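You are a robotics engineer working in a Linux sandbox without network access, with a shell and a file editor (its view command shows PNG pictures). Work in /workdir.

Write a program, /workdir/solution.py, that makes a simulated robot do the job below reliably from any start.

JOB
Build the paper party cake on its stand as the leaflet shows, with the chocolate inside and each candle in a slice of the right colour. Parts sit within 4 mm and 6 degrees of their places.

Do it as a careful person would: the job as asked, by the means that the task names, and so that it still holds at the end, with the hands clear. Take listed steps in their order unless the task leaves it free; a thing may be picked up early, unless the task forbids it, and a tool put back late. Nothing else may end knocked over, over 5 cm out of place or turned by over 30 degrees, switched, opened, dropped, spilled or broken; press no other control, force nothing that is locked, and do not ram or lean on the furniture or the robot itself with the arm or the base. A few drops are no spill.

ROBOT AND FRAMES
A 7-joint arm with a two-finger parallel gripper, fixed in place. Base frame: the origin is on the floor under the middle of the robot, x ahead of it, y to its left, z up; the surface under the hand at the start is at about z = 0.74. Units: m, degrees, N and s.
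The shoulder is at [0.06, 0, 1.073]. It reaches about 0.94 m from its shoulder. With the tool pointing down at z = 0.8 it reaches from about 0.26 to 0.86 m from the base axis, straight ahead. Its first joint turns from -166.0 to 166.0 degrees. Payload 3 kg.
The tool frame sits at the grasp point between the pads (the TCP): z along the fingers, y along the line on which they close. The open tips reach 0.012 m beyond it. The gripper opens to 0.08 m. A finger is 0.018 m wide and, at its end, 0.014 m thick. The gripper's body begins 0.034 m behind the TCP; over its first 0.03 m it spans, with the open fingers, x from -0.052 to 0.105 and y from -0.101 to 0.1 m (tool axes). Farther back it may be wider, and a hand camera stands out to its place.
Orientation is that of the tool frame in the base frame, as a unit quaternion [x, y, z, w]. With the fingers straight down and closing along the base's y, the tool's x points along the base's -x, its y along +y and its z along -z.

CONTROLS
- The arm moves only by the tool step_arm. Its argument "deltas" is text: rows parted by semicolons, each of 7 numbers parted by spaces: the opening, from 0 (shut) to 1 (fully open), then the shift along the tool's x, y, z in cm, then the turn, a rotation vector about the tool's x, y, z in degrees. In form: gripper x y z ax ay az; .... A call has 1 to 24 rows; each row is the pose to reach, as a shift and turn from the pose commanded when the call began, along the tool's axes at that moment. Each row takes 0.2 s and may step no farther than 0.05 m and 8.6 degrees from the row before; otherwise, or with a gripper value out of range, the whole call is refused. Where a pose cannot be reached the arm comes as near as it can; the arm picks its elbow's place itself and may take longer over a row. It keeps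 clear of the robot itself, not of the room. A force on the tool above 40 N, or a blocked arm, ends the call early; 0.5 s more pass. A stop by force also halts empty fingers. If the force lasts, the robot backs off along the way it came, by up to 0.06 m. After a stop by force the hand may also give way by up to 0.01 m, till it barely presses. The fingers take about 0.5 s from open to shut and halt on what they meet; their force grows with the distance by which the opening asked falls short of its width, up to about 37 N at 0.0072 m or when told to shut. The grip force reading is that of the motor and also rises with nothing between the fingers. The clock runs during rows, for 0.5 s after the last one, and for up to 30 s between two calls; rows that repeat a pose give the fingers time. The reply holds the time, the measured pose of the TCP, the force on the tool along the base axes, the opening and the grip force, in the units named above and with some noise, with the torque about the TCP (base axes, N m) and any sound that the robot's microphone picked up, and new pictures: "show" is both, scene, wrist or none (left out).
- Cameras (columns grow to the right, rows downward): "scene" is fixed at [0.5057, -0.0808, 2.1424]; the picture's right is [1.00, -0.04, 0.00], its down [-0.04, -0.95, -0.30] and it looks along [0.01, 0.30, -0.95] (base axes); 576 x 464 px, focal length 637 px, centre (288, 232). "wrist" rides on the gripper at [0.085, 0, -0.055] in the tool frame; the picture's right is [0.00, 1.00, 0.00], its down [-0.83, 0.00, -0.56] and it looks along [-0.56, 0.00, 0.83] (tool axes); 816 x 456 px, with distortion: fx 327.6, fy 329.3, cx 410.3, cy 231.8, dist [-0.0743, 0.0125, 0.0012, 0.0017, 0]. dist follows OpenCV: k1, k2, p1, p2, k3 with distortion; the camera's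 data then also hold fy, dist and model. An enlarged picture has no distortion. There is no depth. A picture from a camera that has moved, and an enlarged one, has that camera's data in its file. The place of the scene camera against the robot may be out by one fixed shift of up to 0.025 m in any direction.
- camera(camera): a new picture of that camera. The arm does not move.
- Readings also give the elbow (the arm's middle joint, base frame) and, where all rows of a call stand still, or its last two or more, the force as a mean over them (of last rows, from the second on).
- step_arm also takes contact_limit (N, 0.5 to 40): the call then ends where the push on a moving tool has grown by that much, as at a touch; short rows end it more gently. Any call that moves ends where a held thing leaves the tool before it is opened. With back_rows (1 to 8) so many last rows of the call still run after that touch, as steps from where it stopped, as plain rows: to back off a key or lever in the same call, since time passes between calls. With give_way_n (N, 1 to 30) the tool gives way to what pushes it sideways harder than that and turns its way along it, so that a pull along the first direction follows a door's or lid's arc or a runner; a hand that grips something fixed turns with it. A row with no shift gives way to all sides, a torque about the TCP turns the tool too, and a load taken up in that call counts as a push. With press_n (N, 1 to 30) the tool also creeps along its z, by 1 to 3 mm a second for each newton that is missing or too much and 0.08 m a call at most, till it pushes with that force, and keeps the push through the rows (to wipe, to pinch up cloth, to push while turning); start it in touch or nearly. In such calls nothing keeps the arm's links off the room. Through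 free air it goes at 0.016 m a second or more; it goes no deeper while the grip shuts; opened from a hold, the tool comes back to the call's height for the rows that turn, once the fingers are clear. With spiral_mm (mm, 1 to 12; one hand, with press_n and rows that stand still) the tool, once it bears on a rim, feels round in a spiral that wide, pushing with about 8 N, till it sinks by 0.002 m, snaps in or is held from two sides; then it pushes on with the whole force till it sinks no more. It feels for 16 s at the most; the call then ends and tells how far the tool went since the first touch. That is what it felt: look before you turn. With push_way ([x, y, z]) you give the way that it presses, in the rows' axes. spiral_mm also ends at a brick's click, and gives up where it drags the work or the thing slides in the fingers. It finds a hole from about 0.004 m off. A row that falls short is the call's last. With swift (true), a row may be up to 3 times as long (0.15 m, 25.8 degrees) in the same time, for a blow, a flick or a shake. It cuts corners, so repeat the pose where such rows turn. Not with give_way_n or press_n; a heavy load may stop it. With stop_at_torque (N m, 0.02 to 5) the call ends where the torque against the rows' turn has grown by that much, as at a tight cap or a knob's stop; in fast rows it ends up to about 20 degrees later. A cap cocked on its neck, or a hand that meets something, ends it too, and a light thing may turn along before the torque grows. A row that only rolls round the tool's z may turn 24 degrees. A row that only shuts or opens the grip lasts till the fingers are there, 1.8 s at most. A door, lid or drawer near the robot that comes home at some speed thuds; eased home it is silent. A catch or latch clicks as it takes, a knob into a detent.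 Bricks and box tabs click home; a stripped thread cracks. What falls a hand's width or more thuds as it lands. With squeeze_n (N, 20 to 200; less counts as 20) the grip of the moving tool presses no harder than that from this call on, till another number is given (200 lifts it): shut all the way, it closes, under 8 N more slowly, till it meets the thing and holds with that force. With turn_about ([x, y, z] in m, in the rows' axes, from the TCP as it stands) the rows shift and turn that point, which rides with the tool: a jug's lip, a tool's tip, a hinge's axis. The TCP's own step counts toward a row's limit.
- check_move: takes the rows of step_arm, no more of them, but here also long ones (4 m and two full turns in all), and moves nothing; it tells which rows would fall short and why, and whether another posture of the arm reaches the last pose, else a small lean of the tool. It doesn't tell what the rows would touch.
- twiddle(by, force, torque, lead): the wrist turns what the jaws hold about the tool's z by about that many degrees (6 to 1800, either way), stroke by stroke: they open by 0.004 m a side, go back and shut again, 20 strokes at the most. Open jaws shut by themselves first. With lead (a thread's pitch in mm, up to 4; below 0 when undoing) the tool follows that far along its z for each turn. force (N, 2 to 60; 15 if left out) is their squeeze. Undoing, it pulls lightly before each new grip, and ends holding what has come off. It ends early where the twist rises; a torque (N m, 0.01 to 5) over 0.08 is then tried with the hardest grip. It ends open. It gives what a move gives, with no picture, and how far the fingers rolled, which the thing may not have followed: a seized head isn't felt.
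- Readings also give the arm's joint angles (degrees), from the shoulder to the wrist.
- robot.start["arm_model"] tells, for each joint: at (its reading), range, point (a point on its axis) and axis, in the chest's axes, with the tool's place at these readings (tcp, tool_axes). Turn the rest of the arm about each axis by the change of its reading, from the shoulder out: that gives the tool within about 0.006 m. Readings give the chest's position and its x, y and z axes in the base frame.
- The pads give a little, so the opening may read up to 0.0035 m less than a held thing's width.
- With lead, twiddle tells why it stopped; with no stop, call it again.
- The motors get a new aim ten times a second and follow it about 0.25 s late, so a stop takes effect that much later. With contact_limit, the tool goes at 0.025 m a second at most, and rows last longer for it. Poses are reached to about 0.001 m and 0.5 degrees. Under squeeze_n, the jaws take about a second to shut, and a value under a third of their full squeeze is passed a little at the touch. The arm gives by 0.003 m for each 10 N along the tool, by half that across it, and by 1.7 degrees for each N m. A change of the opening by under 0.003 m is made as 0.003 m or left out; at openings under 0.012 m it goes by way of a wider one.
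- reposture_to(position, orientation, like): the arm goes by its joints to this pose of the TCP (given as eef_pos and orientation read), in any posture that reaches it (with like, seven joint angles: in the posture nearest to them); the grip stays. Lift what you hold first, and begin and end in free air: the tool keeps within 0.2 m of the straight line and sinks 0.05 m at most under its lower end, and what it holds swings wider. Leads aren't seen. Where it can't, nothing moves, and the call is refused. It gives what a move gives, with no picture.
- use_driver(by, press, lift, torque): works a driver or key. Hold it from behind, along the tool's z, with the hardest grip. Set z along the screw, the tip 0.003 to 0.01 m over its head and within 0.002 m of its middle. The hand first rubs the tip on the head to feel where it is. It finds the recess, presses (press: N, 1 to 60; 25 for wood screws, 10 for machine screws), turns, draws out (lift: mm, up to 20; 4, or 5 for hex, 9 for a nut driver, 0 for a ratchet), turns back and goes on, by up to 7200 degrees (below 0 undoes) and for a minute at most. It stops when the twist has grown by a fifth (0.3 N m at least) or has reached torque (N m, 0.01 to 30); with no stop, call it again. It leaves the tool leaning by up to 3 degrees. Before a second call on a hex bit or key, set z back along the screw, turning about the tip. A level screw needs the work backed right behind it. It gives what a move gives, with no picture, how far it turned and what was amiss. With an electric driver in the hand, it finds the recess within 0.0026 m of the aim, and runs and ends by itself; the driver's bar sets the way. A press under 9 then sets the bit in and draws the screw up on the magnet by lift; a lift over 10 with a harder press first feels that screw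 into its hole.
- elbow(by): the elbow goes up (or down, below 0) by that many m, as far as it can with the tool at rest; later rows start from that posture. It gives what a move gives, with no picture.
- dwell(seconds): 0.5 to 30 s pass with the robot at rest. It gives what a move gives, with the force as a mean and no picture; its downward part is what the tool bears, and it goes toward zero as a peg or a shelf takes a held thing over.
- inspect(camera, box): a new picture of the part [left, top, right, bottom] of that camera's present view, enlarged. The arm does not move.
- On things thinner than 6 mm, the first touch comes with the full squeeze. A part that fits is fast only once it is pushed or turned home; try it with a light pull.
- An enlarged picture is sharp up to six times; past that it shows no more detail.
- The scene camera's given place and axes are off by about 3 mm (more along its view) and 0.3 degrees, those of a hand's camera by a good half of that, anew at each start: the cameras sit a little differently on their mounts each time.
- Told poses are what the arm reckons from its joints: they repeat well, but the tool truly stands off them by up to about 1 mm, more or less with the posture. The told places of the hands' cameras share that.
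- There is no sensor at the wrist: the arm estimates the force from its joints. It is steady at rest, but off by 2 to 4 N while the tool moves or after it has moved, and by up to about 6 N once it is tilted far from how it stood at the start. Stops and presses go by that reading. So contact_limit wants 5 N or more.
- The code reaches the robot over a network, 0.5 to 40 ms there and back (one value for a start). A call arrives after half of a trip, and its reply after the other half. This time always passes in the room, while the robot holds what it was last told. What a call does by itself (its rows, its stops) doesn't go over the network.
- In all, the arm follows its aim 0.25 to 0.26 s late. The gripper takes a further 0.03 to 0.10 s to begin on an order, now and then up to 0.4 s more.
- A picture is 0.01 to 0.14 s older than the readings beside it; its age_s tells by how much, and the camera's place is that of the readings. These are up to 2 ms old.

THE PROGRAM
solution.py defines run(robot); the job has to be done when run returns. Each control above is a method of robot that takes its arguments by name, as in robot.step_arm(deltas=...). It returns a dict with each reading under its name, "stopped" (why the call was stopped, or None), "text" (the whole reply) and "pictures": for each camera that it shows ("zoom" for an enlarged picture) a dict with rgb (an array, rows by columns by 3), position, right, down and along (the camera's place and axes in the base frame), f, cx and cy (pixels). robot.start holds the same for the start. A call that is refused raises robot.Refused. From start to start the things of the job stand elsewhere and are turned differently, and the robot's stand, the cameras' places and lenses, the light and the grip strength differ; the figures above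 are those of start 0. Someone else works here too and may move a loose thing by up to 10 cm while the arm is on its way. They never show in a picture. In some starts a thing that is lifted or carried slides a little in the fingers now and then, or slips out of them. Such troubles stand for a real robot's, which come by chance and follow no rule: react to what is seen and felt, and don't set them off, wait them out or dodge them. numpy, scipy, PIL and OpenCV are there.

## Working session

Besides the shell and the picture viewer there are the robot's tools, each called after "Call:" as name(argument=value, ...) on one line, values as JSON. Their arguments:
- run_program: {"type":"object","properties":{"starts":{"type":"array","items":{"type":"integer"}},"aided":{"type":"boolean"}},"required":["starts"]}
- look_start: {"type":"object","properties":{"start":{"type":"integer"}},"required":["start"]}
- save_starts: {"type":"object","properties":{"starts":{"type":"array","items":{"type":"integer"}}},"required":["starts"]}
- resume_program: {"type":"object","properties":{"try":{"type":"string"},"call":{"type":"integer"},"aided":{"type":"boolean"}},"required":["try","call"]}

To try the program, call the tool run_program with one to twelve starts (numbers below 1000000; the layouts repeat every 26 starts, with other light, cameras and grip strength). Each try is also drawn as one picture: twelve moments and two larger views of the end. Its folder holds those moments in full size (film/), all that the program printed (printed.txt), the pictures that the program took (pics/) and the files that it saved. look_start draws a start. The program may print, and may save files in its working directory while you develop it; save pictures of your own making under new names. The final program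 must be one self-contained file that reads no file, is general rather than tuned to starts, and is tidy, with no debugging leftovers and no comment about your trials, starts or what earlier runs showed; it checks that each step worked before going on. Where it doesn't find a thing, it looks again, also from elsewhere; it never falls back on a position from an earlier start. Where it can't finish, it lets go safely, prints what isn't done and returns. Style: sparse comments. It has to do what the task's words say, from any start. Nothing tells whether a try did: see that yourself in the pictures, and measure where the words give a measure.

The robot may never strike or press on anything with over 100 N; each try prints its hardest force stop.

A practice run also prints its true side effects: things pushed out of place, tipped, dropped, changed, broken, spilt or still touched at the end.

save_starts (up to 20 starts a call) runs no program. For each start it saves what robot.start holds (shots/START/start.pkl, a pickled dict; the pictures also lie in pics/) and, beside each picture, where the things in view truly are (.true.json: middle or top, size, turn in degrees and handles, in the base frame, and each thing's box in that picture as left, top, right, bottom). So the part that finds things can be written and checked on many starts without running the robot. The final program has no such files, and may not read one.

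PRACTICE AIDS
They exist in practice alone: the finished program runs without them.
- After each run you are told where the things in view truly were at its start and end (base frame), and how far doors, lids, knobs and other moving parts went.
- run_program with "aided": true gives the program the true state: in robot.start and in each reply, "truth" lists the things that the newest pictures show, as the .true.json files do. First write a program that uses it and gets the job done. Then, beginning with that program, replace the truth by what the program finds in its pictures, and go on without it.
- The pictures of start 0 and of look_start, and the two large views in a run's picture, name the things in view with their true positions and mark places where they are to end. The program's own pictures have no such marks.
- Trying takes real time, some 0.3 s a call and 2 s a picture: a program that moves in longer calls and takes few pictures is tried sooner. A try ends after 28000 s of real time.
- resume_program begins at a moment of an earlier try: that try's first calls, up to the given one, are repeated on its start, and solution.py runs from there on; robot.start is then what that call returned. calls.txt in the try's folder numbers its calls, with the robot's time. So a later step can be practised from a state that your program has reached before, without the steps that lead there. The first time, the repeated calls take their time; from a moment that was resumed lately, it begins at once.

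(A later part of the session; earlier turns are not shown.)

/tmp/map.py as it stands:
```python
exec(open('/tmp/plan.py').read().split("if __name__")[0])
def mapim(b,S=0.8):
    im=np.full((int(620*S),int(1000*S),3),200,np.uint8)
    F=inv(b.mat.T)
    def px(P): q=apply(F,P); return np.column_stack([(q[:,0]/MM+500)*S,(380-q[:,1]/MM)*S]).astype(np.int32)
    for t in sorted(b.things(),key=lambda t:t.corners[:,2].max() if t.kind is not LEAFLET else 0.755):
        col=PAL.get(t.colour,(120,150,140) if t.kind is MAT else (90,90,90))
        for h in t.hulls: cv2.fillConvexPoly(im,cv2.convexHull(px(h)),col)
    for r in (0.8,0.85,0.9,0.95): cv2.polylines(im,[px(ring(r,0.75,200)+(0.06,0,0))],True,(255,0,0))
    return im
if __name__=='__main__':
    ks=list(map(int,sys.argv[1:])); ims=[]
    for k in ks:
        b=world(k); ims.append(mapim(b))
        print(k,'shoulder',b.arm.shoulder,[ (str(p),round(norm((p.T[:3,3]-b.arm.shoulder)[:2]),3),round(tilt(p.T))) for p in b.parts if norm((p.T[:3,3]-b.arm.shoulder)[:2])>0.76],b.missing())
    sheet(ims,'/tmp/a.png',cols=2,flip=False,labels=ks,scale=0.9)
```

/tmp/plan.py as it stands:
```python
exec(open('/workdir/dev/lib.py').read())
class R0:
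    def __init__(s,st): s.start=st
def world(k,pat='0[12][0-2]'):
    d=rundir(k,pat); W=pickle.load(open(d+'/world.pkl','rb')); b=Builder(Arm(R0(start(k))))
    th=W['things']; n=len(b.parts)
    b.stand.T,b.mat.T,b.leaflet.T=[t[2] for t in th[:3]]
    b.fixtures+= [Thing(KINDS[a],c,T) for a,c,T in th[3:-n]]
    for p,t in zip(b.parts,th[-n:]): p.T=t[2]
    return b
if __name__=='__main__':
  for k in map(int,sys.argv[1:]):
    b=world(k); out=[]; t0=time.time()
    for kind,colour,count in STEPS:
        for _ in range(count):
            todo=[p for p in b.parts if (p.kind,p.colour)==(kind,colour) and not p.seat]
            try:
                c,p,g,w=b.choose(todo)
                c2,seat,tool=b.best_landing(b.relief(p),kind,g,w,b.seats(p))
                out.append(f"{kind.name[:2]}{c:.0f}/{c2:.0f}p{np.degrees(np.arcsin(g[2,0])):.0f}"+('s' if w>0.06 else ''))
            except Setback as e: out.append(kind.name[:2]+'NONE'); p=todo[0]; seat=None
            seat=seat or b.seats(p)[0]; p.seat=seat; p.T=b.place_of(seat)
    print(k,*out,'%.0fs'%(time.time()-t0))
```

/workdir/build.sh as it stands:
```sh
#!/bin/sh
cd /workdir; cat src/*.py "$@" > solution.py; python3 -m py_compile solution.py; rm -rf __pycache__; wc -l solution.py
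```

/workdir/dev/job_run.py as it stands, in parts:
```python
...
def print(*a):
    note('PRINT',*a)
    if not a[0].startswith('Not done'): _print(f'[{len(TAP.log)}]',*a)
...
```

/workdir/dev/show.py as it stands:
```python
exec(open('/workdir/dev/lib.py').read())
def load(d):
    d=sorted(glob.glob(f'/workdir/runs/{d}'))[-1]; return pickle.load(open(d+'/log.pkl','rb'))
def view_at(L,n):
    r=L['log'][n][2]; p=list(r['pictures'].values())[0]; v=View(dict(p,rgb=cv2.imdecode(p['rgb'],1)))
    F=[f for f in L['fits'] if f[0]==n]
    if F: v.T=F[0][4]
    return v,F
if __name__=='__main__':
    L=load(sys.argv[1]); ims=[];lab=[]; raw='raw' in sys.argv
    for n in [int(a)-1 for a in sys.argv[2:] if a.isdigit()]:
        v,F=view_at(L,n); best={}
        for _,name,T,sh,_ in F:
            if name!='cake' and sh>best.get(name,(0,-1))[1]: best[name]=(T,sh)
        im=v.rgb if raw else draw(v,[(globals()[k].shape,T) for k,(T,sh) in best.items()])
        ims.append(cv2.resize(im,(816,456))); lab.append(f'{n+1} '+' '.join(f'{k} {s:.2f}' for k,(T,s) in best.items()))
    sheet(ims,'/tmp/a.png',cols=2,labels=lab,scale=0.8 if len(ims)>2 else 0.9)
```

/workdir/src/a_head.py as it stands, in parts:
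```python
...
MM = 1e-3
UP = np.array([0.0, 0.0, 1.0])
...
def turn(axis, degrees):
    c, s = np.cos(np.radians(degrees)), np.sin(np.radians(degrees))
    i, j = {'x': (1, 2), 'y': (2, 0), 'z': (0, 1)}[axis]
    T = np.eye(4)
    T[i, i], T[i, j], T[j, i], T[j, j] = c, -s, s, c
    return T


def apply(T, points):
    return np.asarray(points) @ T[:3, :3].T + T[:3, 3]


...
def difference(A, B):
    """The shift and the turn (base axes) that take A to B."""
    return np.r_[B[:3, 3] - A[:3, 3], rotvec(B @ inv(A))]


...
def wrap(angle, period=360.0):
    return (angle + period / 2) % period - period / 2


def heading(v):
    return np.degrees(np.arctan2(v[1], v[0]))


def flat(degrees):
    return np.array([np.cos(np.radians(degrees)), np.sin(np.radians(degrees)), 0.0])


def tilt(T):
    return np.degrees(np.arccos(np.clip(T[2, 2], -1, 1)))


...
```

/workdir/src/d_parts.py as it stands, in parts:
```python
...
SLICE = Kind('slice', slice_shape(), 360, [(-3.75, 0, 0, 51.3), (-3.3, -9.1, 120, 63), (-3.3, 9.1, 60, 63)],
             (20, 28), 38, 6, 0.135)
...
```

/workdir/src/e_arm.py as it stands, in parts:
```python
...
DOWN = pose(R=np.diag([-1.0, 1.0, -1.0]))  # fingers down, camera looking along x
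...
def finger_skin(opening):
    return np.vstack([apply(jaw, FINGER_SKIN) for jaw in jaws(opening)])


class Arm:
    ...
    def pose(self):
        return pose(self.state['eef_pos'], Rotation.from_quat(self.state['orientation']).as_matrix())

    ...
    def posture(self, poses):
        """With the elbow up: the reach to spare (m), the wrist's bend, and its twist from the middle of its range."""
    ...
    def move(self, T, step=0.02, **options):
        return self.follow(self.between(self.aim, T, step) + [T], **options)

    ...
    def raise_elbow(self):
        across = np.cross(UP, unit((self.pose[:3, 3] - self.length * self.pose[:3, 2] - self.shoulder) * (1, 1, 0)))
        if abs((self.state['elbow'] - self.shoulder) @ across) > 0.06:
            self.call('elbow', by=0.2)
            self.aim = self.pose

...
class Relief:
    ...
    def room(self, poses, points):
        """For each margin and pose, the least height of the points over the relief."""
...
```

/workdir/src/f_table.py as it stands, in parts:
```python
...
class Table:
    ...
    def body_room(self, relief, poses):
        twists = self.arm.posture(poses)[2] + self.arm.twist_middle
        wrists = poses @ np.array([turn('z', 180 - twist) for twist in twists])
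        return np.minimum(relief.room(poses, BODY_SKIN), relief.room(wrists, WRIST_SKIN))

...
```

Call:
run_program(starts=[17,21,22,23,24,25])

```text
start 17: the program ran to its end; ended at 255 s after 199 calls; force stops 0; side effects: none; picture: runs/025_start17/film.png
truly, at the start (base frame, m): cake slice box middle [0.522, 0.48, 0.768], turned -45.0 degrees; paper candle middle [0.728, 0.269, 0.782], turned -45.0 degrees; cake slice box middle [0.371, 0.274, 0.768], turned 175.0 degrees; paper candle middle [0.76, 0.237, 0.782], turned -45.0 degrees; cake slice box middle [0.277, 0.445, 0.768], turned -177.0 degrees; paper candle middle [0.721, 0.198, 0.782], turned -45.0 degrees; cake slice box middle [0.494, 0.162, 0.768], turned 115.0 degrees; paper candle middle [0.792, 0.205, 0.782], turned -45.0 degrees; cake slice box middle [0.506, 0.623, 0.763], turned 49.0 degrees; paper candle middle [0.689, 0.23, 0.782], turned -45.0 degrees; cake slice box middle [0.459, 0.544, 0.768], turned -45.0 degrees; paper candle middle [0.753, 0.166, 0.782], turned -45.0 degrees; round tier box middle [0.617, 0.109, 0.771], turned 73.0 degrees; foil-wrapped chocolate middle [0.849, 0.148, 0.758], turned -45.0 degrees; round tier lid middle [0.692, -0.009, 0.761], turned 109.0 degrees; small top tier middle [0.722, 0.121, 0.761], turned 117.0 degrees
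truly, at the end (base frame, m): cake slice box middle [0.574, 0.381, 0.804], turned -165.0 degrees; paper candle middle [0.728, 0.269, 0.782], turned -45.0 degrees; cake slice box middle [0.538, 0.346, 0.804], turned -105.0 degrees; paper candle middle [0.76, 0.237, 0.782], turned -45.0 degrees; cake slice box middle [0.551, 0.297, 0.804], turned -45.0 degrees; paper candle middle [0.721, 0.198, 0.782], turned -45.0 degrees; cake slice box middle [0.6, 0.284, 0.804], turned 15.0 degrees; paper candle middle [0.792, 0.205, 0.782], turned -45.0 degrees; cake slice box middle [0.636, 0.32, 0.804], turned 75.0 degrees; paper candle middle [0.689, 0.23, 0.782], turned -45.0 degrees; cake slice box middle [0.623, 0.368, 0.804], turned 135.0 degrees; paper candle middle [0.753, 0.166, 0.782], turned -45.0 degrees; round tier box middle [0.587, 0.332, 0.835], turned 103.0 degrees; foil-wrapped chocolate middle [0.849, 0.148, 0.758], turned -45.0 degrees; round tier lid middle [0.692, -0.009, 0.761], turned 109.0 degrees; small top tier middle [0.722, 0.121, 0.761], turned 117.0 degrees
[114] Trying again: the move was stopped: stopped in row 4: the held thing left the tool; the commanded pose is now the measured one.
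[157] Trying again: the move was stopped: stopped in row 2: the held thing left the tool; the commanded pose is now the measured one.
[158] Trying again: the move was stopped: stopped in row 4: the held thing left the tool; the commanded pose is now the measured one.
[159] Trying again: the move was stopped: stopped in row 2: the held thing left the tool; the commanded pose is now the measured one.
[160] Trying again: the move was stopped: stopped in row 6: the held thing left the tool; the commanded pose is now the measured one.
[161] Trying again: the move was stopped: stopped in row 2: the held thing left the tool; the commanded pose is now the measured one.
[199] Trying again: the gold chocolate has to be taken another way.
[199] Trying again: no way to take the gold chocolate.
[199] Trying again: no way to take the gold chocolate.
[199] Trying again: no way to take the gold chocolate.
[199] Trying again: no way to take the gold chocolate.
[199] Trying again: no way to take the gold chocolate.
[199] Stopped: no way to take the gold chocolate.
calls 199 cpu 18 clock 254.6

start 21: the program ran to its end; ended at 247 s after 186 calls; force stops 0; side effects: none; picture: runs/025_start21/film.png
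truly, at the start (base frame, m): cake slice box middle [0.403, 0.611, 0.768], turned -151.0 degrees; paper candle middle [0.728, 0.41, 0.782], turned -45.0 degrees; cake slice box middle [0.486, 0.785, 0.763], turned 22.0 degrees; paper candle middle [0.76, 0.378, 0.782], turned -45.0 degrees; cake slice box middle [0.269, 0.621, 0.768], turned -25.0 degrees; paper candle middle [0.721, 0.339, 0.782], turned -45.0 degrees; cake slice box middle [0.499, 0.315, 0.768], turned -39.0 degrees; paper candle middle [0.792, 0.346, 0.782], turned -45.0 degrees; cake slice box middle [0.42, 0.409, 0.768], turned -162.0 degrees; paper candle middle [0.689, 0.371, 0.782], turned -45.0 degrees; cake slice box middle [0.459, 0.685, 0.768], turned -45.0 degrees; paper candle middle [0.753, 0.308, 0.782], turned -45.0 degrees; round tier box middle [0.57, 0.233, 0.771], turned -9.0 degrees; foil-wrapped chocolate middle [0.849, 0.29, 0.758], turned -45.0 degrees; round tier lid middle [0.67, 0.159, 0.761], turned 116.0 degrees; small top tier middle [0.905, 0.226, 0.758], turned -55.0 degrees
truly, at the end (base frame, m): cake slice box middle [0.636, 0.461, 0.804], turned 74.0 degrees; paper candle middle [0.728, 0.41, 0.782], turned -45.0 degrees; cake slice box middle [0.486, 0.785, 0.763], turned 22.0 degrees; paper candle middle [0.76, 0.378, 0.782], turned -45.0 degrees; cake slice box middle [0.551, 0.438, 0.804], turned -45.0 degrees; paper candle middle [0.721, 0.339, 0.782], turned -45.0 degrees; cake slice box middle [0.623, 0.509, 0.804], turned 135.0 degrees; paper candle middle [0.792, 0.346, 0.782], turned -45.0 degrees; cake slice box middle [0.574, 0.523, 0.804], turned -165.0 degrees; paper candle middle [0.689, 0.371, 0.782], turned -45.0 degrees; cake slice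 box middle [0.538, 0.487, 0.804], turned -105.0 degrees; paper candle middle [0.753, 0.308, 0.782], turned -45.0 degrees; round tier box middle [0.57, 0.233, 0.771], turned -9.0 degrees; foil-wrapped chocolate middle [0.849, 0.29, 0.758], turned -45.0 degrees; round tier lid middle [0.67, 0.159, 0.761], turned 116.0 degrees; small top tier middle [0.905, 0.226, 0.758], turned -55.0 degrees
[65] Trying again: the pink slice is not where it was.
[110] Trying again: the pink slice is not seen in the fingers.
[186] Trying again: no way to take the brown slice.
[186] Trying again: no way to take the brown slice.
[186] Trying again: no way to take the brown slice.
[186] Trying again: no way to take the brown slice.
[186] Trying again: no way to take the brown slice.
[186] Trying again: no way to take the brown slice.
[186] Trying again: no way to take the brown slice.
[186] Trying again: no way to take the brown slice.
[186] Stopped: no way to take the brown slice.
calls 186 cpu 18 clock 247.0

start 22: the program ran to its end; ended at 568 s after 447 calls; force stops 0; side effects: none; picture: runs/025_start22/film.png
truly, at the start (base frame, m): cake slice box middle [0.488, 0.604, 0.768], turned 86.0 degrees; paper candle middle [0.728, 0.339, 0.782], turned -45.0 degrees; cake slice box middle [0.399, 0.554, 0.768], turned -45.0 degrees; paper candle middle [0.76, 0.308, 0.782], turned -45.0 degrees; cake slice box middle [0.321, 0.604, 0.768], turned -46.0 degrees; paper candle middle [0.721, 0.269, 0.782], turned -45.0 degrees; cake slice box middle [0.308, 0.519, 0.768], turned -37.0 degrees; paper candle middle [0.792, 0.276, 0.782], turned -45.0 degrees; cake slice box middle [0.346, 0.382, 0.768], turned -21.0 degrees; paper candle middle [0.689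, 0.301, 0.782], turned -45.0 degrees; cake slice box middle [0.636, 0.55, 0.764], turned 128.0 degrees; paper candle middle [0.753, 0.237, 0.782], turned -45.0 degrees; round tier box middle [0.805, 0.364, 0.768], turned 98.0 degrees; foil-wrapped chocolate middle [0.849, 0.219, 0.758], turned -45.0 degrees; round tier lid middle [0.701, 0.203, 0.761], turned -10.0 degrees; small top tier middle [0.762, 0.145, 0.761], turned -73.0 degrees
truly, at the end (base frame, m): cake slice box middle [0.635, 0.391, 0.804], turned 75.0 degrees; paper candle middle [0.638, 0.39, 0.842], turned 147.0 degrees; cake slice box middle [0.538, 0.416, 0.804], turned -105.0 degrees; paper candle middle [0.535, 0.417, 0.842], turned -1.0 degrees; cake slice box middle [0.575, 0.452, 0.804], turned -165.0 degrees; paper candle middle [0.574, 0.455, 0.842], turned 0.0 degrees; cake slice box middle [0.6, 0.355, 0.804], turned 15.0 degrees; paper candle middle [0.626, 0.442, 0.842], turned 74.0 degrees; cake slice box middle [0.551, 0.367, 0.804], turned -45.0 degrees; paper candle middle [0.548, 0.364, 0.842], turned -89.0 degrees; cake slice box middle [0.623, 0.44, 0.804], turned 135.0 degrees; paper candle middle [0.601, 0.351, 0.842], turned -30.0 degrees; round tier box middle [0.587, 0.404, 0.835], turned 8.0 degrees; round tier lid middle [0.587, 0.404, 0.863], turned 33.0 degrees; small top tier middle [0.586, 0.405, 0.878], turned -74.0 degrees; star topper middle [0.585, 0.406, 0.91], turned -44.0 degrees
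calls 447 cpu 33 clock 568.3

start 23: the program ran to its end; ended at 544 s after 400 calls; force stops 0; side effects: none; picture: runs/025_start23/film.png
truly, at the start (base frame, m): cake slice box middle [0.452, 0.551, 0.768], turned -45.0 degrees; paper candle middle [0.658, 0.339, 0.782], turned -45.0 degrees; cake slice box middle [0.328, 0.554, 0.768], turned -45.0 degrees; paper candle middle [0.689, 0.308, 0.782], turned -45.0 degrees; cake slice box middle [0.228, 0.607, 0.768], turned 58.0 degrees; paper candle middle [0.651, 0.269, 0.782], turned -45.0 degrees; cake slice box middle [0.346, 0.332, 0.768], turned 137.0 degrees; paper candle middle [0.721, 0.276, 0.782], turned -45.0 degrees; cake slice box middle [0.248, 0.469, 0.768], turned 103.0 degrees; paper candle middle [0.619, 0.301, 0.782], turned -45.0 degrees; cake slice box middle [0.506, 0.641, 0.759], turned -128.0 degrees; paper candle middle [0.682, 0.237, 0.782], turned -45.0 degrees; round tier box middle [0.487, 0.216, 0.771], turned -9.0 degrees; foil-wrapped chocolate middle [0.843, 0.181, 0.758], turned 118.0 degrees; round tier lid middle [0.611, 0.062, 0.761], turned 137.0 degrees; small top tier middle [0.649, 0.198, 0.761], turned 18.0 degrees
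truly, at the end (base frame, m): cake slice box middle [0.503, 0.452, 0.804], turned -165.0 degrees; paper candle middle [0.478, 0.364, 0.842], turned -106.0 degrees; cake slice box middle [0.468, 0.416, 0.804], turned -104.0 degrees; paper candle middle [0.555, 0.443, 0.842], turned 75.0 degrees; cake slice box middle [0.565, 0.391, 0.804], turned 75.0 degrees; paper candle middle [0.503, 0.455, 0.842], turned 0.0 degrees; cake slice box middle [0.53, 0.353, 0.804], turned 15.0 degrees; paper candle middle [0.531, 0.349, 0.842], turned 15.0 degrees; cake slice box middle [0.481, 0.367, 0.804], turned -45.0 degrees; paper candle middle [0.568, 0.39, 0.842], turned 170.0 degrees; cake slice box middle [0.552, 0.44, 0.804], turned 135.0 degrees; paper candle middle [0.464, 0.417, 0.842], turned -41.0 degrees; round tier box middle [0.517, 0.404, 0.835], turned 49.0 degrees; round tier lid middle [0.516, 0.405, 0.863], turned -177.0 degrees; small top tier middle [0.516, 0.405, 0.878], turned -116.0 degrees; star topper middle [0.516, 0.406, 0.909], turned -44.0 degrees
calls 400 cpu 33 clock 544.1

start 24: the program ran to its end; ended at 549 s after 418 calls; force stops 0; side effects: none; picture: runs/025_start24/film.png
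truly, at the start (base frame, m): cake slice box middle [0.334, 0.345, 0.768], turned -1.0 degrees; paper candle middle [0.728, 0.269, 0.782], turned -45.0 degrees; cake slice box middle [0.33, 0.483, 0.768], turned 109.0 degrees; paper candle middle [0.76, 0.237, 0.782], turned -45.0 degrees; cake slice box middle [0.365, 0.623, 0.768], turned 111.0 degrees; paper candle middle [0.721, 0.198, 0.782], turned -45.0 degrees; cake slice box middle [0.462, 0.42, 0.768], turned -45.0 degrees; paper candle middle [0.792, 0.205, 0.782], turned -45.0 degrees; cake slice box middle [0.419, 0.231, 0.768], turned 71.0 degrees; paper candle middle [0.689, 0.23, 0.782], turned -45.0 degrees; cake slice box middle [0.459, 0.544, 0.768], turned -45.0 degrees; paper candle middle [0.753, 0.166, 0.782], turned -45.0 degrees; round tier box middle [0.578, 0.129, 0.771], turned 87.0 degrees; foil-wrapped chocolate middle [0.907, 0.132, 0.758], turned -41.0 degrees; round tier lid middle [0.738, -0.055, 0.761], turned -45.0 degrees; small top tier middle [0.682, 0.028, 0.761], turned 62.0 degrees
truly, at the end (base frame, m): cake slice box middle [0.574, 0.382, 0.804], turned -165.0 degrees; paper candle middle [0.639, 0.318, 0.842], turned -139.0 degrees; cake slice box middle [0.6, 0.284, 0.804], turned 16.0 degrees; paper candle middle [0.533, 0.347, 0.842], turned -146.0 degrees; cake slice box middle [0.635, 0.319, 0.804], turned 75.0 degrees; paper candle middle [0.573, 0.386, 0.842], turned 0.0 degrees; cake slice box middle [0.623, 0.369, 0.804], turned 136.0 degrees; paper candle middle [0.626, 0.373, 0.842], turned 86.0 degrees; cake slice box middle [0.551, 0.296, 0.804], turned -45.0 degrees; paper candle middle [0.549, 0.293, 0.842], turned -84.0 degrees; cake slice box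 middle [0.537, 0.346, 0.804], turned -105.0 degrees; paper candle middle [0.602, 0.28, 0.842], turned 16.0 degrees; round tier box middle [0.586, 0.334, 0.835], turned 118.0 degrees; round tier lid middle [0.586, 0.335, 0.863], turned -15.0 degrees; small top tier middle [0.586, 0.335, 0.878], turned 91.0 degrees; star topper middle [0.586, 0.335, 0.909], turned -48.0 degrees
calls 418 cpu 33 clock 548.6

start 25: the program ran to its end; ended at 244 s after 204 calls; force stops 0; side effects: none; picture: runs/025_start25/film.png
truly, at the start (base frame, m): cake slice box middle [0.346, 0.535, 0.768], turned 142.0 degrees; paper candle middle [0.728, 0.41, 0.782], turned -45.0 degrees; cake slice box middle [0.399, 0.625, 0.768], turned -45.0 degrees; paper candle middle [0.76, 0.378, 0.782], turned -45.0 degrees; cake slice box middle [0.251, 0.597, 0.768], turned -25.0 degrees; paper candle middle [0.721, 0.339, 0.782], turned -45.0 degrees; cake slice box middle [0.391, 0.423, 0.768], turned 49.0 degrees; paper candle middle [0.792, 0.346, 0.782], turned -45.0 degrees; cake slice box middle [0.471, 0.33, 0.768], turned -109.0 degrees; paper candle middle [0.689, 0.371, 0.782], turned -45.0 degrees; cake slice box middle [0.489, 0.67, 0.768], turned 117.0 degrees; paper candle middle [0.753, 0.308, 0.782], turned -45.0 degrees; round tier box middle [0.619, 0.322, 0.771], turned 51.0 degrees; foil-wrapped chocolate middle [0.829, 0.31, 0.758], turned 147.0 degrees; round tier lid middle [0.713, 0.276, 0.761], turned -123.0 degrees; small top tier middle [0.875, 0.221, 0.761], turned -95.0 degrees
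truly, at the end (base frame, m): cake slice box middle [0.636, 0.461, 0.804], turned 75.0 degrees; paper candle middle [0.728, 0.41, 0.782], turned -45.0 degrees; cake slice box middle [0.538, 0.487, 0.804], turned -105.0 degrees; paper candle middle [0.76, 0.378, 0.782], turned -45.0 degrees; cake slice box middle [0.574, 0.523, 0.804], turned -165.0 degrees; paper candle middle [0.721, 0.339, 0.782], turned -45.0 degrees; cake slice box middle [0.623, 0.51, 0.804], turned 135.0 degrees; paper candle middle [0.792, 0.346, 0.782], turned -45.0 degrees; cake slice box middle [0.552, 0.438, 0.804], turned -45.0 degrees; cake slice box middle [0.6, 0.425, 0.804], turned 15.0 degrees; paper candle middle [0.753, 0.308, 0.782], turned -45.0 degrees; round tier box middle [0.587, 0.474, 0.835], turned 68.0 degrees; foil-wrapped chocolate middle [0.829, 0.31, 0.758], turned 147.0 degrees; round tier lid middle [0.713, 0.276, 0.761], turned -123.0 degrees; small top tier middle [0.875, 0.221, 0.761], turned -95.0 degrees; star topper middle [0.803, 0.244, 0.783], turned -45.0 degrees
[204] Trying again: no way to take the gold chocolate.
[204] Trying again: no way to take the gold chocolate.
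[204] Trying again: no way to take the gold chocolate.
[204] Trying again: no way to take the gold chocolate.
[204] Trying again: no way to take the gold chocolate.
[204] Trying again: no way to take the gold chocolate.
[204] Stopped: no way to take the gold chocolate.
calls 204 cpu 17 clock 244.2
```

```bash
cd /workdir; awk -F'[][]' '($2>=106 && $2<=122)||($2>=150&&$2<=168)||$2>=196' runs/025_start17/notes.txt | cut -c1-190 | head -60; echo; awk -F'[][]' '($2>=62 && $2<=76)||($2>=104&&$2<=118)' runs/025_start21/notes.txt | cut -c1-190
```

```text
[107]  sight [ 0.4  0.4 -0.1] [-0.   0.1 -0.1] [0.97]
[109] step 6 stop: None F [0.5 0.  1.9] z 0.7821 open 61.8 
[110]  sight [0.2 0.1 0.1] [0. 0. 0.] [0.97]
[113] step None stop: stopped in row 2: the held thing left the tool; the commanded pose is now the measured one F [-0.4 -0.1  2.3] z 0.7824 open 50.7 
[113]  pinch True tries 1 50.7/4.2N
[114] step None stop: stopped in row 4: the held thing left the tool; the commanded pose is now the measured one F [ 0.9 -0.9  1.6] z 0.7968 open 50.7 
[114] PRINT Trying again: the move was stopped: stopped in row 4: the held thing left the tool; the commanded pose is now the measured one.
[117]  held [-0.5  0.5  0.4] [ 0.3 -0.1 -0.2] [0.83, 0.83] open 50.7/4.4
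[117]  cake [-0.1  0.1 -0. ] [ 0.   0.  -0.1]  [0.89]
[118] step 8 stop: None F [ 0.2  0.7 -0.8] z 0.8588 open 50.7 
[119]  held [-0.  0.  0.] [-0. -0. -0.] [0.83, 0.83] open 50.7/3.8
[119]  cake [ 0.2 -0.2  0.1] [ 0.  0. -0.]  [0.89]
[120] step 6 stop: None F [-0.6 -1.4  1.5] z 0.8180 open 50.7 
[121]  held [ 0.1 -0.  -0.1] [0.  0.2 0.1] [0.93, 0.91] open 50.7/3.6
[121]  cake [-0.1 -0.1 -0.2] [0. 0. 0.]  [0.84]
[121]  left -0.0
[150]  sight [-0.2  0.5 -0.5] [-0.   0.1 -0. ] [0.82]
[152] step 6 stop: None F [0.3 0.  0.5] z 0.7823 open 61.8 
[153]  sight [ 0.  -0.1 -0.2] [ 0. -0. -0.] [0.85]
[156]  pinch True tries 1 50.7/3.6N
[157] step None stop: stopped in row 2: the held thing left the tool; the commanded pose is now the measured one F [ 0.5 -0.4 -0.5] z 0.7877 open 50.7 
[157] PRINT Trying again: the move was stopped: stopped in row 2: the held thing left the tool; the commanded pose is now the measured one.
[158] step None stop: stopped in row 4: the held thing left the tool; the commanded pose is now the measured one F [ 0.   0.2 -0.8] z 0.8377 open 50.7 
[158] PRINT Trying again: the move was stopped: stopped in row 4: the held thing left the tool; the commanded pose is now the measured one.
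[159] step None stop: stopped in row 2: the held thing left the tool; the commanded pose is now the measured one F [-0.4 -0.3 -0.3] z 0.8484 open 50.7 
[159] PRINT Trying again: the move was stopped: stopped in row 2: the held thing left the tool; the commanded pose is now the measured one.
[160] step None stop: stopped in row 6: the held thing left the tool; the commanded pose is now the measured one F [-1.2 -0.4  0.7] z 0.8537 open 50.7 
[160] PRINT Trying again: the move was stopped: stopped in row 6: the held thing left the tool; the commanded pose is now the measured one.
[161] step None stop: stopped in row 2: the held thing left the tool; the commanded pose is now the measured one F [-1.  -0.5  0.6] z 0.8536 open 50.7 
[161] PRINT Trying again: the move was stopped: stopped in row 2: the held thing left the tool; the commanded pose is now the measured one.
[163]  held [-0.   0.1  0.1] [ 0.1  0.  -0.1] [0.92, 0.92] open 50.7/3.6
[163]  cake [-0.1 -0.1  0. ] [0.  0.  0.1]  [0.9]
[164] step 8 stop: None F [0.  1.2 1.6] z 0.8587 open 50.7 
[165]  held [-0. -0. -0.] [ 0. -0. -0.] [0.93, 0.93] open 50.7/3.8
[165]  cake [ 0.2  0.  -0.1] [ 0.  0. -0.]  [0.9]
[166] step 6 stop: None F [0.1 0.3 2.8] z 0.8181 open 50.7 
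[167]  held [-0.1 -0.  -0.2] [ 0.  -0.1  0. ] [0.93, 0.93] open 50.7/3.7
[167]  cake [-0.  -0.   0.2] [ 0.  0. -0.]  [0.88]
[167]  left 0.0
[199]  sight [-1.2 -0.9  2.1] [ 0.  0. -0.] [0.91]
[199] PRINT Trying again: the gold chocolate has to be taken another way.
[199] PRINT Trying again: no way to take the gold chocolate.
[199] PRINT Trying again: no way to take the gold chocolate.
[199] PRINT Trying again: no way to take the gold chocolate.
[199] PRINT Trying again: no way to take the gold chocolate.
[199] PRINT Trying again: no way to take the gold chocolate.
[199] PRINT Stopped: no way to take the gold chocolate.
[199] PRINT Not done: the gold chocolate is not in its place.
[199] PRINT Not done: the white lid is not in its place.
[199] PRINT Not done: the pink top tier is not in its place.
[199] PRINT Not done: the gold star is not in its place.
[199] PRINT Not done: the blue candle is not in its place.
[199] PRINT Not done: the blue candle is not in its place.
[199] PRINT Not done: the blue candle is not in its place.
[199] PRINT Not done: the yellow candle is not in its place.
[199] PRINT Not done: the yellow candle is not in its place.
[199] PRINT Not done: the yellow candle is not in its place.

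[62]  cake [-0.2 -0.1 -0.1] [ 0.   0.  -0.1]  [0.82]
[62]  SITS pink slice True [-0.1  0.3  0.1] tilt 0.0 yaw 0.1 [0.93, 0.93]
[62] CHOOSE pink slice cost 0.4 pitch 0 w 51 tip 20.0 r 0.73
[65] PRINT Trying again: the pink slice is not where it was.
[69] CHOOSE pink slice cost 0.8 pitch 10 w 51 tip 20.0 r 0.59
[72]  sight [-0.3  0.1 -0.9] [ 0.2 -0.2 -0.2] [0.96]
[74] step 6 stop: None F [0.2 0.  0.4] z 0.7819 open 60.9 
[75]  sight [ 0.1  0.3 -0. ] [-0. -0. -0.] [0.91]
[106] step None stop: stopped in row 2: the held thing left the tool; the commanded pose is now the measured one F [ 0.  -0.5  0.7] z 0.7825 open 58.1 
[106]  pinch True tries 2 58.1/21.9N
[110] PRINT Trying again: the pink slice is not seen in the fingers.
[113] CHOOSE pink slice cost 3.7 pitch 10 w 63 tip 20.0 r 0.74
[117]  sight [-0.6 -0.8  0.7] [ 0.3  0.3 -0.7] [0.69]
```

```bash
cd /workdir; python3 - <<'EOF'
import pickle
L=pickle.load(open('runs/025_start17/log.pkl','rb'))['log']
for n in list(range(110,117))+list(range(154,164)):
    name,kw,r=L[n-1]
    print(n,name,len(kw.get('deltas','').split(';')),'g',kw.get('deltas','x').split()[0],'%.1f/%.1f'%(r.get('opening',0)*1000,r.get('grip_force',0)),r.get('eef_pos'),r.get('sound'),(r.get('stopped') or '')[:50])
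EOF
grep -h pinch runs/025_*/notes.txt | awk '{printf "%s %s| ", $5,$6}'
```

```text
110 inspect 1 g x 0.0/0.0 None None 
111 step_arm 2 g 0.7137 56.7/0.1 [0.4584, 0.5428, 0.7825] None 
112 step_arm 2 g 0.6637 52.8/0.0 [0.4584, 0.5428, 0.7824] None 
113 step_arm 2 g 0.6325 50.7/4.2 [0.4584, 0.5428, 0.7824] None stopped in row 2: the held thing left the tool; th
114 step_arm 5 g 0.6325 50.7/3.4 [0.4584, 0.5429, 0.7968] None stopped in row 4: the held thing left the tool; th
115 step_arm 20 g 0.6325 50.7/3.6 [0.5431, 0.4528, 0.867] None 
116 step_arm 17 g 0.6325 50.7/4.4 [0.6224, 0.3693, 0.8707] None 
154 step_arm 2 g 0.7137 56.7/0.1 [0.3702, 0.2744, 0.7823] None 
155 step_arm 2 g 0.6637 52.8/0.0 [0.3702, 0.2744, 0.7823] None 
156 step_arm 2 g 0.6325 50.7/3.6 [0.3702, 0.2744, 0.7823] None 
157 step_arm 5 g 0.6325 50.7/3.7 [0.3703, 0.2743, 0.7877] None stopped in row 2: the held thing left the tool; th
158 step_arm 20 g 0.6325 50.7/3.4 [0.3699, 0.2742, 0.8377] None stopped in row 4: the held thing left the tool; th
159 step_arm 20 g 0.6325 50.7/4.3 [0.3697, 0.2743, 0.8484] None stopped in row 2: the held thing left the tool; th
160 step_arm 19 g 0.6325 50.7/4.3 [0.4097, 0.2915, 0.8537] None stopped in row 6: the held thing left the tool; th
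161 step_arm 16 g 0.6325 50.7/3.7 [0.4097, 0.2916, 0.8536] None stopped in row 2: the held thing left the tool; th
162 step_arm 16 g 0.6325 50.7/3.6 [0.5371, 0.3454, 0.8704] None 
163 inspect 1 g x 0.0/0.0 None None 
1 51.0/3.5N| 1 50.7/3.8N| 1 50.7/3.9N| 1 50.7/4.2N| 1 50.7/3.4N| 1 50.7/3.6N| 3 56.7/7.2N| 1 50.8/3.3N| 2 50.4/5.3N| 2 58.1/21.9N| 4 60.1/5.0N| 1 50.8/3.3N| 1 50.8/3.3N| 2 50.8/4.2N| 2 50.8/3.9N| 2 50.6/3.7N| 2 50.8/4.2N| 2 50.8/3.8N| 2 62.4/3.4N| 2 50.8/3.8N| 3 57.3/3.8N| 3 56.3/4.2N| 3 34.7/3.7N| 1 50.8/4.0N| 1 50.8/4.1N| 1 50.8/3.7N| 1 50.8/4.2N| 1 50.8/4.3N| 1 50.6/3.8N| 1 57.8/4.3N| 1 56.9/3.9N| 1 35.5/5.3N| 1 51.0/3.6N| 2 50.5/6.2N| 2 51.0/3.6N| 2 50.5/6.3N| 3 50.5/5.7N| 3 50.5/6.0N| 1 57.4/3.7N| 1 57.1/4.8N| 1 35.4/5.6N| 1 50.8/3.8N| 2 50.5/6.4N| 3 50.5/6.1N| 2 51.2/3.3N| 2 50.8/3.9N| 1 50.8/3.6N| 2 57.8/6.4N| 
```

```bash
cd /workdir; export OMP_NUM_THREADS=1; awk -F'[][]' '($2>=90 && $2<=104)' runs/025_start21/notes.txt | cut -c1-190; python3 - <<'EOF'
import pickle
L=pickle.load(open('runs/025_start21/log.pkl','rb'))['log']
c=0
for n in list(range(98,110))+list(range(119,134)):
    name,kw,r=L[n-1]
    if name=='step_arm': print(n,'g %.2f'%(80*float(kw['deltas'].split()[0])),'%.1f/%.1f'%(r.get('opening',0)*1000,r.get('grip_force',0)),'%.1f'%(r['clock']-c),end=' | ')
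    c=r.get('clock',c)
EOF
python3 dev/show.py 025_start21 65 100 110 117
```

```text
[90]  held [-0.1 -0.1 -0.1] [ 0.2 -0.2  0.2] [0.86, 0.86] open 50.4/5.0
[90]  cake [-0.1  0.1 -0.1] [ 0.   0.  -0.1]  [0.72]
[90]  left -0.1
[93]  cake [ 0.1 -0.2  0.6] [ 0.   0.  -0.1]  [0.77]
[93]  SITS pink slice True [0.4 0.5 0. ] tilt 0.0 yaw -0.1 [0.93, 0.93]
[93] CHOOSE pink slice cost 3.7 pitch 10 w 63 tip 20.0 r 0.73
[97]  sight [ 0.1 -0.4 -0.7] [-0.1  0.2  0. ] [0.98]
[99] step 6 stop: None F [ 0.1 -0.5  0.2] z 0.7820 open 73.3 
[100]  sight [-0.   0.2  0.1] [-0.  0.  0.] [0.98]
98 g 73.00 73.3/0.1 129.8 | 99 g 73.00 73.3/0.0 1.9 | 101 g 68.80 68.2/0.0 1.2 | 102 g 64.80 64.2/0.0 1.0 | 103 g 62.00 62.3/2.9 0.9 | 104 g 67.50 67.3/0.0 1.2 | 105 g 63.50 63.4/0.4 0.9 | 106 g 61.20 58.1/21.9 1.0 | 107 g 61.20 61.4/0.1 1.5 | 108 g 61.20 61.4/0.1 4.7 | 109 g 61.20 61.4/0.1 2.5 | 119 g 73.00 73.3/0.1 13.4 | 121 g 68.80 68.2/0.0 1.2 | 122 g 64.80 64.2/0.2 1.0 | 123 g 62.00 61.4/0.0 0.9 | 124 g 67.50 67.3/0.1 1.3 | 125 g 63.50 63.4/0.1 1.0 | 126 g 61.20 60.7/1.3 0.9 | 127 g 66.70 66.9/0.1 1.0 | 128 g 62.70 62.7/0.0 0.9 | 129 g 60.50 60.5/2.1 1.0 | 130 g 66.00 65.6/0.0 1.1 | 131 g 62.00 61.6/0.0 1.0 | 132 g 59.40 60.1/5.0 0.9 | 133 g 59.40 60.1/4.9 1.6 | 
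```

View /tmp/a.png

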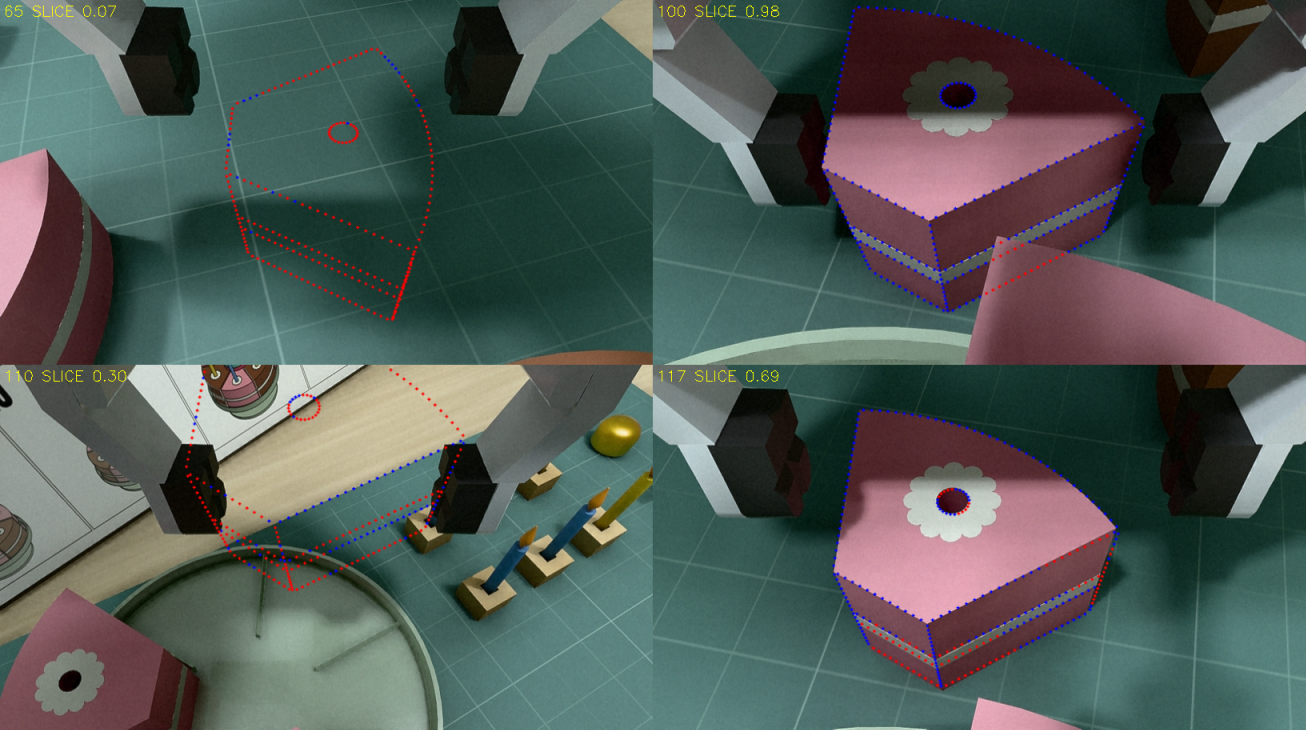

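```bash
cd /workdir; export OMP_NUM_THREADS=1; python3 /tmp/plan.py 17 21 22 23 24 25; cat > /tmp/t25.py <<'EOF'
exec(open('/tmp/plan.py').read().split("if __name__")[0])
for k in (19,21,5):
    b=world(k); part=max([p for p in b.parts if p.kind is SLICE and p.colour=='brown'],key=lambda p:norm(p.T[:2,3]))
    relief=b.relief(*[p for p in b.parts if p.kind is SLICE]); print(k,(apply(inv(b.mat.T),part.T[:3,3])/MM).round(),'tilt',tilt(part.T).round(),'radial in part frame',wrap(heading(inv(part.T[:3,:3])@((part.T[:3,3]-b.arm.shoulder)*(1,1,0)))).round(), 'reach',b.arm.upper+b.arm.fore,b.arm.length,b.arm.offset)
    for n,(x,y,across,width) in enumerate(SLICE.grips+[(12.56,0,90,73.1)]):
      for flip in (0,180):
        best=[]
        for pitch in range(-80,81,10):
          for tip in (8,14,20,28):
            h=tip+np.abs(flat(pitch)[:2])@(12,9)
            P=(part.T@pose(np.array([x,y,h])*MM)@turn('z',across-90+flip)@DOWN@turn('y',pitch))[None]
            sp,be,tw=b.arm.posture(P)
            why=('b' if be[0]<=12 else '')+('t' if b.arm.twist_span-abs(tw[0])<=16 else '')+('F' if relief.room(P,finger_skin(width*MM+.01))[0,0]<.8*MM else '')+('B' if b.body_room(relief,P)[1,0]<3*MM else '')
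            best.append((round(sp[0]/MM,1),pitch,tip,why))
        best=[x for x in sorted(best)[::-1] if not x[3]][:3]
        if best and best[0][0]>-15: print('   grip',n,flip,*[f'{a:.1f}mm p{p} tip{t}' for a,p,t,w in best],sep=' | ')
EOF
python3 /tmp/t25.py; python3 /tmp/map.py 17 21 22 25 >/dev/null
```

```text
17 sl0/0p0 sl2/0p20 sl2/1p-10 sl1/1p10 sl3/1p10 sl6/1p0 ro0/0p10 ch4/0p-10 li0/0p0 to3/0p0 st0/0p0 ca5/4p10 ca5/3p-20 ca5/4p10 ca3/1p-20 ca4/0p-30 ca4/4p10 4s
21 sl0/0p0 sl0/0p0 sl1/0p10 sl3/1p0 sl6/1p10 slNONE ro0/0p10 chNONE li0/0p0 toNONE st1/0p0 ca5/4p10 ca4/2p-20 ca5/4p10 ca4/0p-30 ca5/4p10 ca8/7p-10 3s
22 sl0/0p0 sl0/0p0 sl2/0p20 sl1/1p0 sl3/1p0 sl37/infp-20s ro3/0p40 ch6/0p-10 li2/0p-10 to1/0p-10 st0/0p0 ca5/4p10 ca5/3p-20 ca5/4p10 ca4/0p-30 ca4/2p-20 ca5/4p10 4s
23 sl0/0p0 sl1/0p0 sl1/1p10 sl1/1p10 sl4/1p10 sl13/5p20 ro1/0p10 ch3/0p-10 li0/0p10 to4/0p30 st0/0p0 ca4/4p10 ca5/4p10 ca6/5p-10 ca3/1p-20 ca4/0p-30 ca4/0p40 4s
24 sl0/0p0 sl1/0p20 sl3/0p0 sl1/1p10 sl2/1p10 sl4/1p0 ro0/0p10 ch4/0p30 li0/0p0 to0/0p10 st0/0p0 ca5/4p10 ca5/3p-20 ca5/4p10 ca3/1p-20 ca4/0p-30 ca4/4p10 4s
25 sl0/0p10 sl1/0p10 sl1/0p10 sl1/1p0 sl2/1p10 sl3/1p0 ro0/0p0 chNONE li4/0p30 to4/0p-20 st1/0p0 ca5/4p10 ca4/2p-20 ca5/4p10 ca4/0p-30 ca5/4p10 ca8/7p-10 4s
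19 [-290.  132.   -4.] tilt 11.0 radial in part frame -133.0 reach 0.7192296943940426 0.20698274 0.08801843751221897
   grip | 1 | 0 | -0.3mm p50 tip28 | -0.9mm p50 tip20 | -1.4mm p50 tip14
   grip | 1 | 180 | -13.3mm p-40 tip28 | -13.5mm p-40 tip20 | -13.7mm p-40 tip14
   grip | 3 | 0 | -1.5mm p70 tip28 | -5.7mm p60 tip28 | -6.2mm p60 tip20
21 [-287.  144.   -5.] tilt 10.0 radial in part frame 129.0 reach 0.7193181602443195 0.20702572 0.08801046107413373
   grip | 0 | 0 | -11.2mm p70 tip28 | -15.1mm p60 tip28 | -15.8mm p60 tip20
5 [-232.  119.   -1.] tilt 15.0 radial in part frame 121.0 reach 0.7193139287743762 0.20698885000000003 0.08803286872343469
   grip | 0 | 0 | 11.0mm p80 tip28 | 10.0mm p60 tip28 | 9.7mm p60 tip20
   grip | 0 | 180 | 4.1mm p-50 tip20 | 4.0mm p-50 tip28 | -9.9mm p-40 tip8
```

View /tmp/a.png

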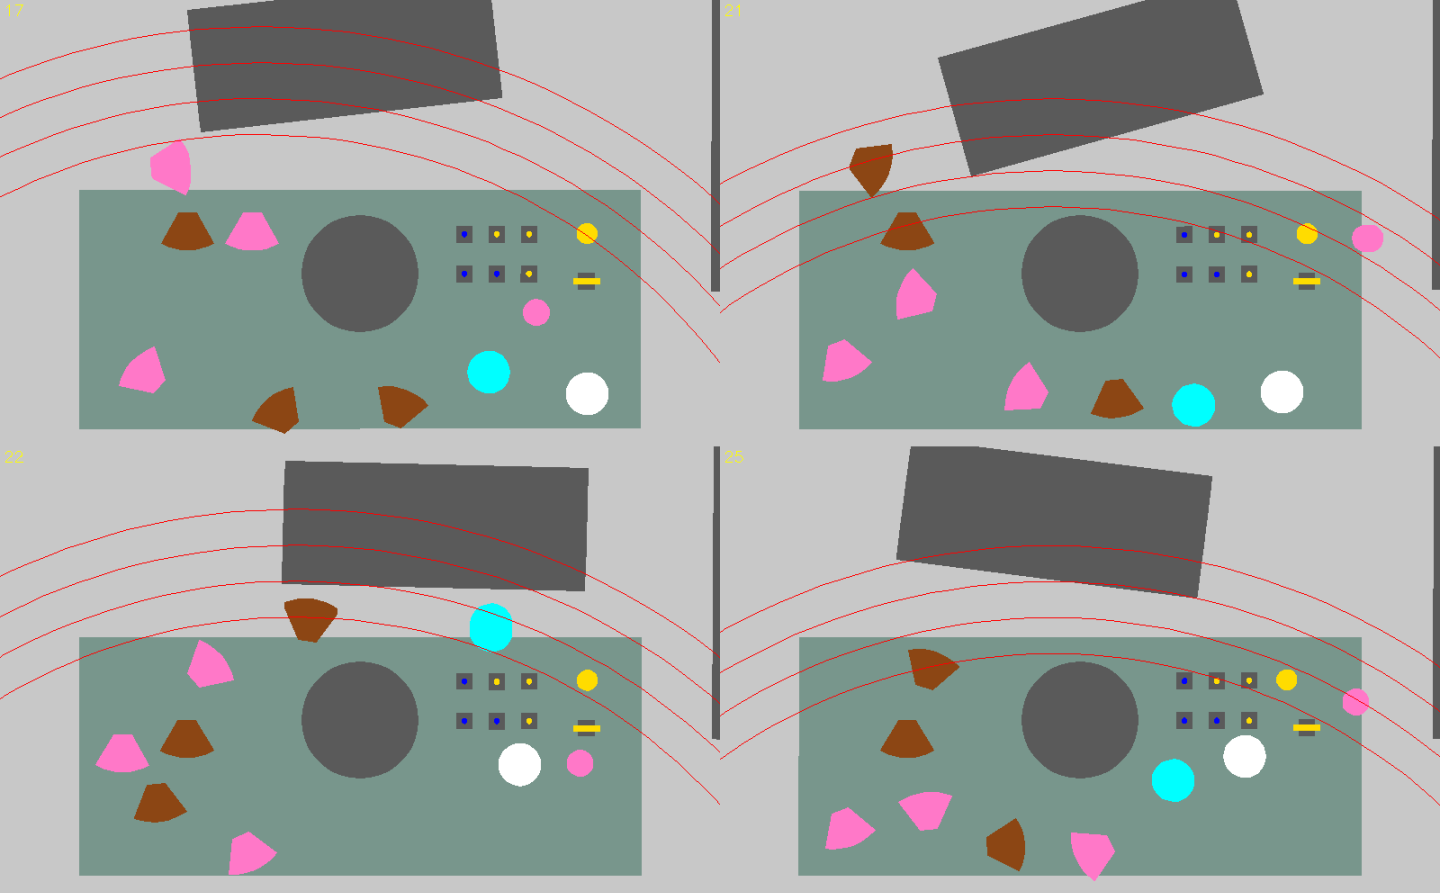

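```bash
cd /workdir; cat > /tmp/x.py <<'EOF'

def run(robot):
    arm=Arm(robot)
    for bearing,yaw,pitch in ((60,0,50),(60,-30,70),(60,20,55)):
        def at(r): return pose(arm.shoulder*(1,1,0)+flat(bearing)*r+UP*0.90)@turn('z',bearing+yaw)@DOWN@turn('y',pitch)
        rs=np.arange(0.8,0.96,0.0002); sp=arm.posture(np.array([at(r) for r in rs]))[0]
        arm.raise_elbow(); arm.move(at(0.82)); out=[]
        for s in (12,6,4,2,1,0,-2):
            T=at(rs[np.abs(sp-s*MM).argmin()]); t=arm.state['clock']; why=arm.move(T); d=difference(T,arm.pose)
            out.append(f"{s}: {norm(d[:3])/MM:.1f}mm {np.degrees(norm(d[3:])):.1f}d q4={arm.state['joint angles'][3]:.0f} {arm.state['clock']-t:.1f}s {(why or '')[:30]}")
        print(*out,sep=' | '); arm.move(at(0.8))
EOF
./build.sh /tmp/x.py
```

```text
1339 solution.py
```

Call:
run_program(starts=[21])

```text
start 21: the program ran to its end; ended at 24 s after 27 calls; force stops 0; side effects: none; picture: runs/026_start21/film.png
truly, at the start (base frame, m): cake slice box middle [0.403, 0.611, 0.768], turned -151.0 degrees; paper candle middle [0.728, 0.41, 0.782], turned -45.0 degrees; cake slice box middle [0.486, 0.785, 0.763], turned 22.0 degrees; paper candle middle [0.76, 0.378, 0.782], turned -45.0 degrees; cake slice box middle [0.269, 0.621, 0.768], turned -25.0 degrees; paper candle middle [0.721, 0.339, 0.782], turned -45.0 degrees; cake slice box middle [0.499, 0.315, 0.768], turned -39.0 degrees; paper candle middle [0.792, 0.346, 0.782], turned -45.0 degrees; cake slice box middle [0.42, 0.409, 0.768], turned -162.0 degrees; paper candle middle [0.689, 0.371, 0.782], turned -45.0 degrees; cake slice box middle [0.459, 0.685, 0.768], turned -45.0 degrees; paper candle middle [0.753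, 0.308, 0.782], turned -45.0 degrees; round tier box middle [0.57, 0.233, 0.771], turned -9.0 degrees; foil-wrapped chocolate middle [0.849, 0.29, 0.758], turned -45.0 degrees; round tier lid middle [0.67, 0.159, 0.761], turned 116.0 degrees; small top tier middle [0.905, 0.226, 0.758], turned -55.0 degrees
truly, at the end (base frame, m): cake slice box middle [0.403, 0.611, 0.768], turned -151.0 degrees; paper candle middle [0.728, 0.41, 0.782], turned -45.0 degrees; cake slice box middle [0.486, 0.785, 0.763], turned 22.0 degrees; paper candle middle [0.76, 0.378, 0.782], turned -45.0 degrees; cake slice box middle [0.269, 0.621, 0.768], turned -25.0 degrees; paper candle middle [0.721, 0.339, 0.782], turned -45.0 degrees; cake slice box middle [0.499, 0.315, 0.768], turned -39.0 degrees; paper candle middle [0.792, 0.346, 0.782], turned -45.0 degrees; cake slice box middle [0.42, 0.409, 0.768], turned -162.0 degrees; paper candle middle [0.689, 0.371, 0.782], turned -45.0 degrees; cake slice box middle [0.459, 0.685, 0.768], turned -45.0 degrees; paper candle middle [0.753, 0.308, 0.782], turned -45.0 degrees; round tier box middle [0.57, 0.233, 0.771], turned -9.0 degrees; foil-wrapped chocolate middle [0.849, 0.29, 0.758], turned -45.0 degrees; round tier lid middle [0.67, 0.159, 0.761], turned 116.0 degrees; small top tier middle [0.905, 0.226, 0.758], turned -55.0 degrees
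12: 138.7mm 25.8d q4=27 0.8s fell short | 6: 138.7mm 25.9d q4=27 0.7s fell short | 4: 138.7mm 25.9d q4=27 0.7s fell short | 2: 138.7mm 25.8d q4=27 0.8s fell short | 1: 138.1mm 25.9d q4=24 0.9s fell short | 0: 138.1mm 25.8d q4=24 0.8s fell short | -2: 138.1mm 25.9d q4=24 0.7s fell short
12: 138.1mm 42.8d q4=24 0.8s fell short | 6: 138.1mm 42.8d q4=24 0.7s fell short | 4: 138.1mm 42.9d q4=24 0.7s fell short | 2: 138.1mm 42.8d q4=24 0.8s fell short | 1: 138.1mm 42.8d q4=24 0.7s fell short | 0: 138.1mm 42.8d q4=24 0.8s fell short | -2: 138.1mm 42.9d q4=24 0.7s fell short
12: 138.1mm 42.2d q4=24 0.7s fell short | 6: 138.4mm 41.7d q4=26 0.8s fell short | 4: 138.4mm 41.7d q4=26 0.7s fell short | 2: 138.4mm 41.7d q4=26 0.8s fell short | 1: 138.5mm 41.2d q4=27 0.7s fell short | 0: 138.4mm 41.2d q4=27 0.7s fell short | -2: 138.4mm 41.2d q4=27 0.8s fell short
```

```bash
cd /workdir; sed -i 's/turn(.z.,bearing+yaw)/turn("z",bearing+yaw+180)/; s/for bearing,yaw,pitch in .*/for bearing,yaw,pitch in ((60,10,50),(60,-30,70),(60,20,55)):/' /tmp/x.py; ./build.sh /tmp/x.py
```

```text
1339 solution.py
```

Call:
resume_program(try="026_start21", call=0)

```text
refused: call: 1 to 27 in that try
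```

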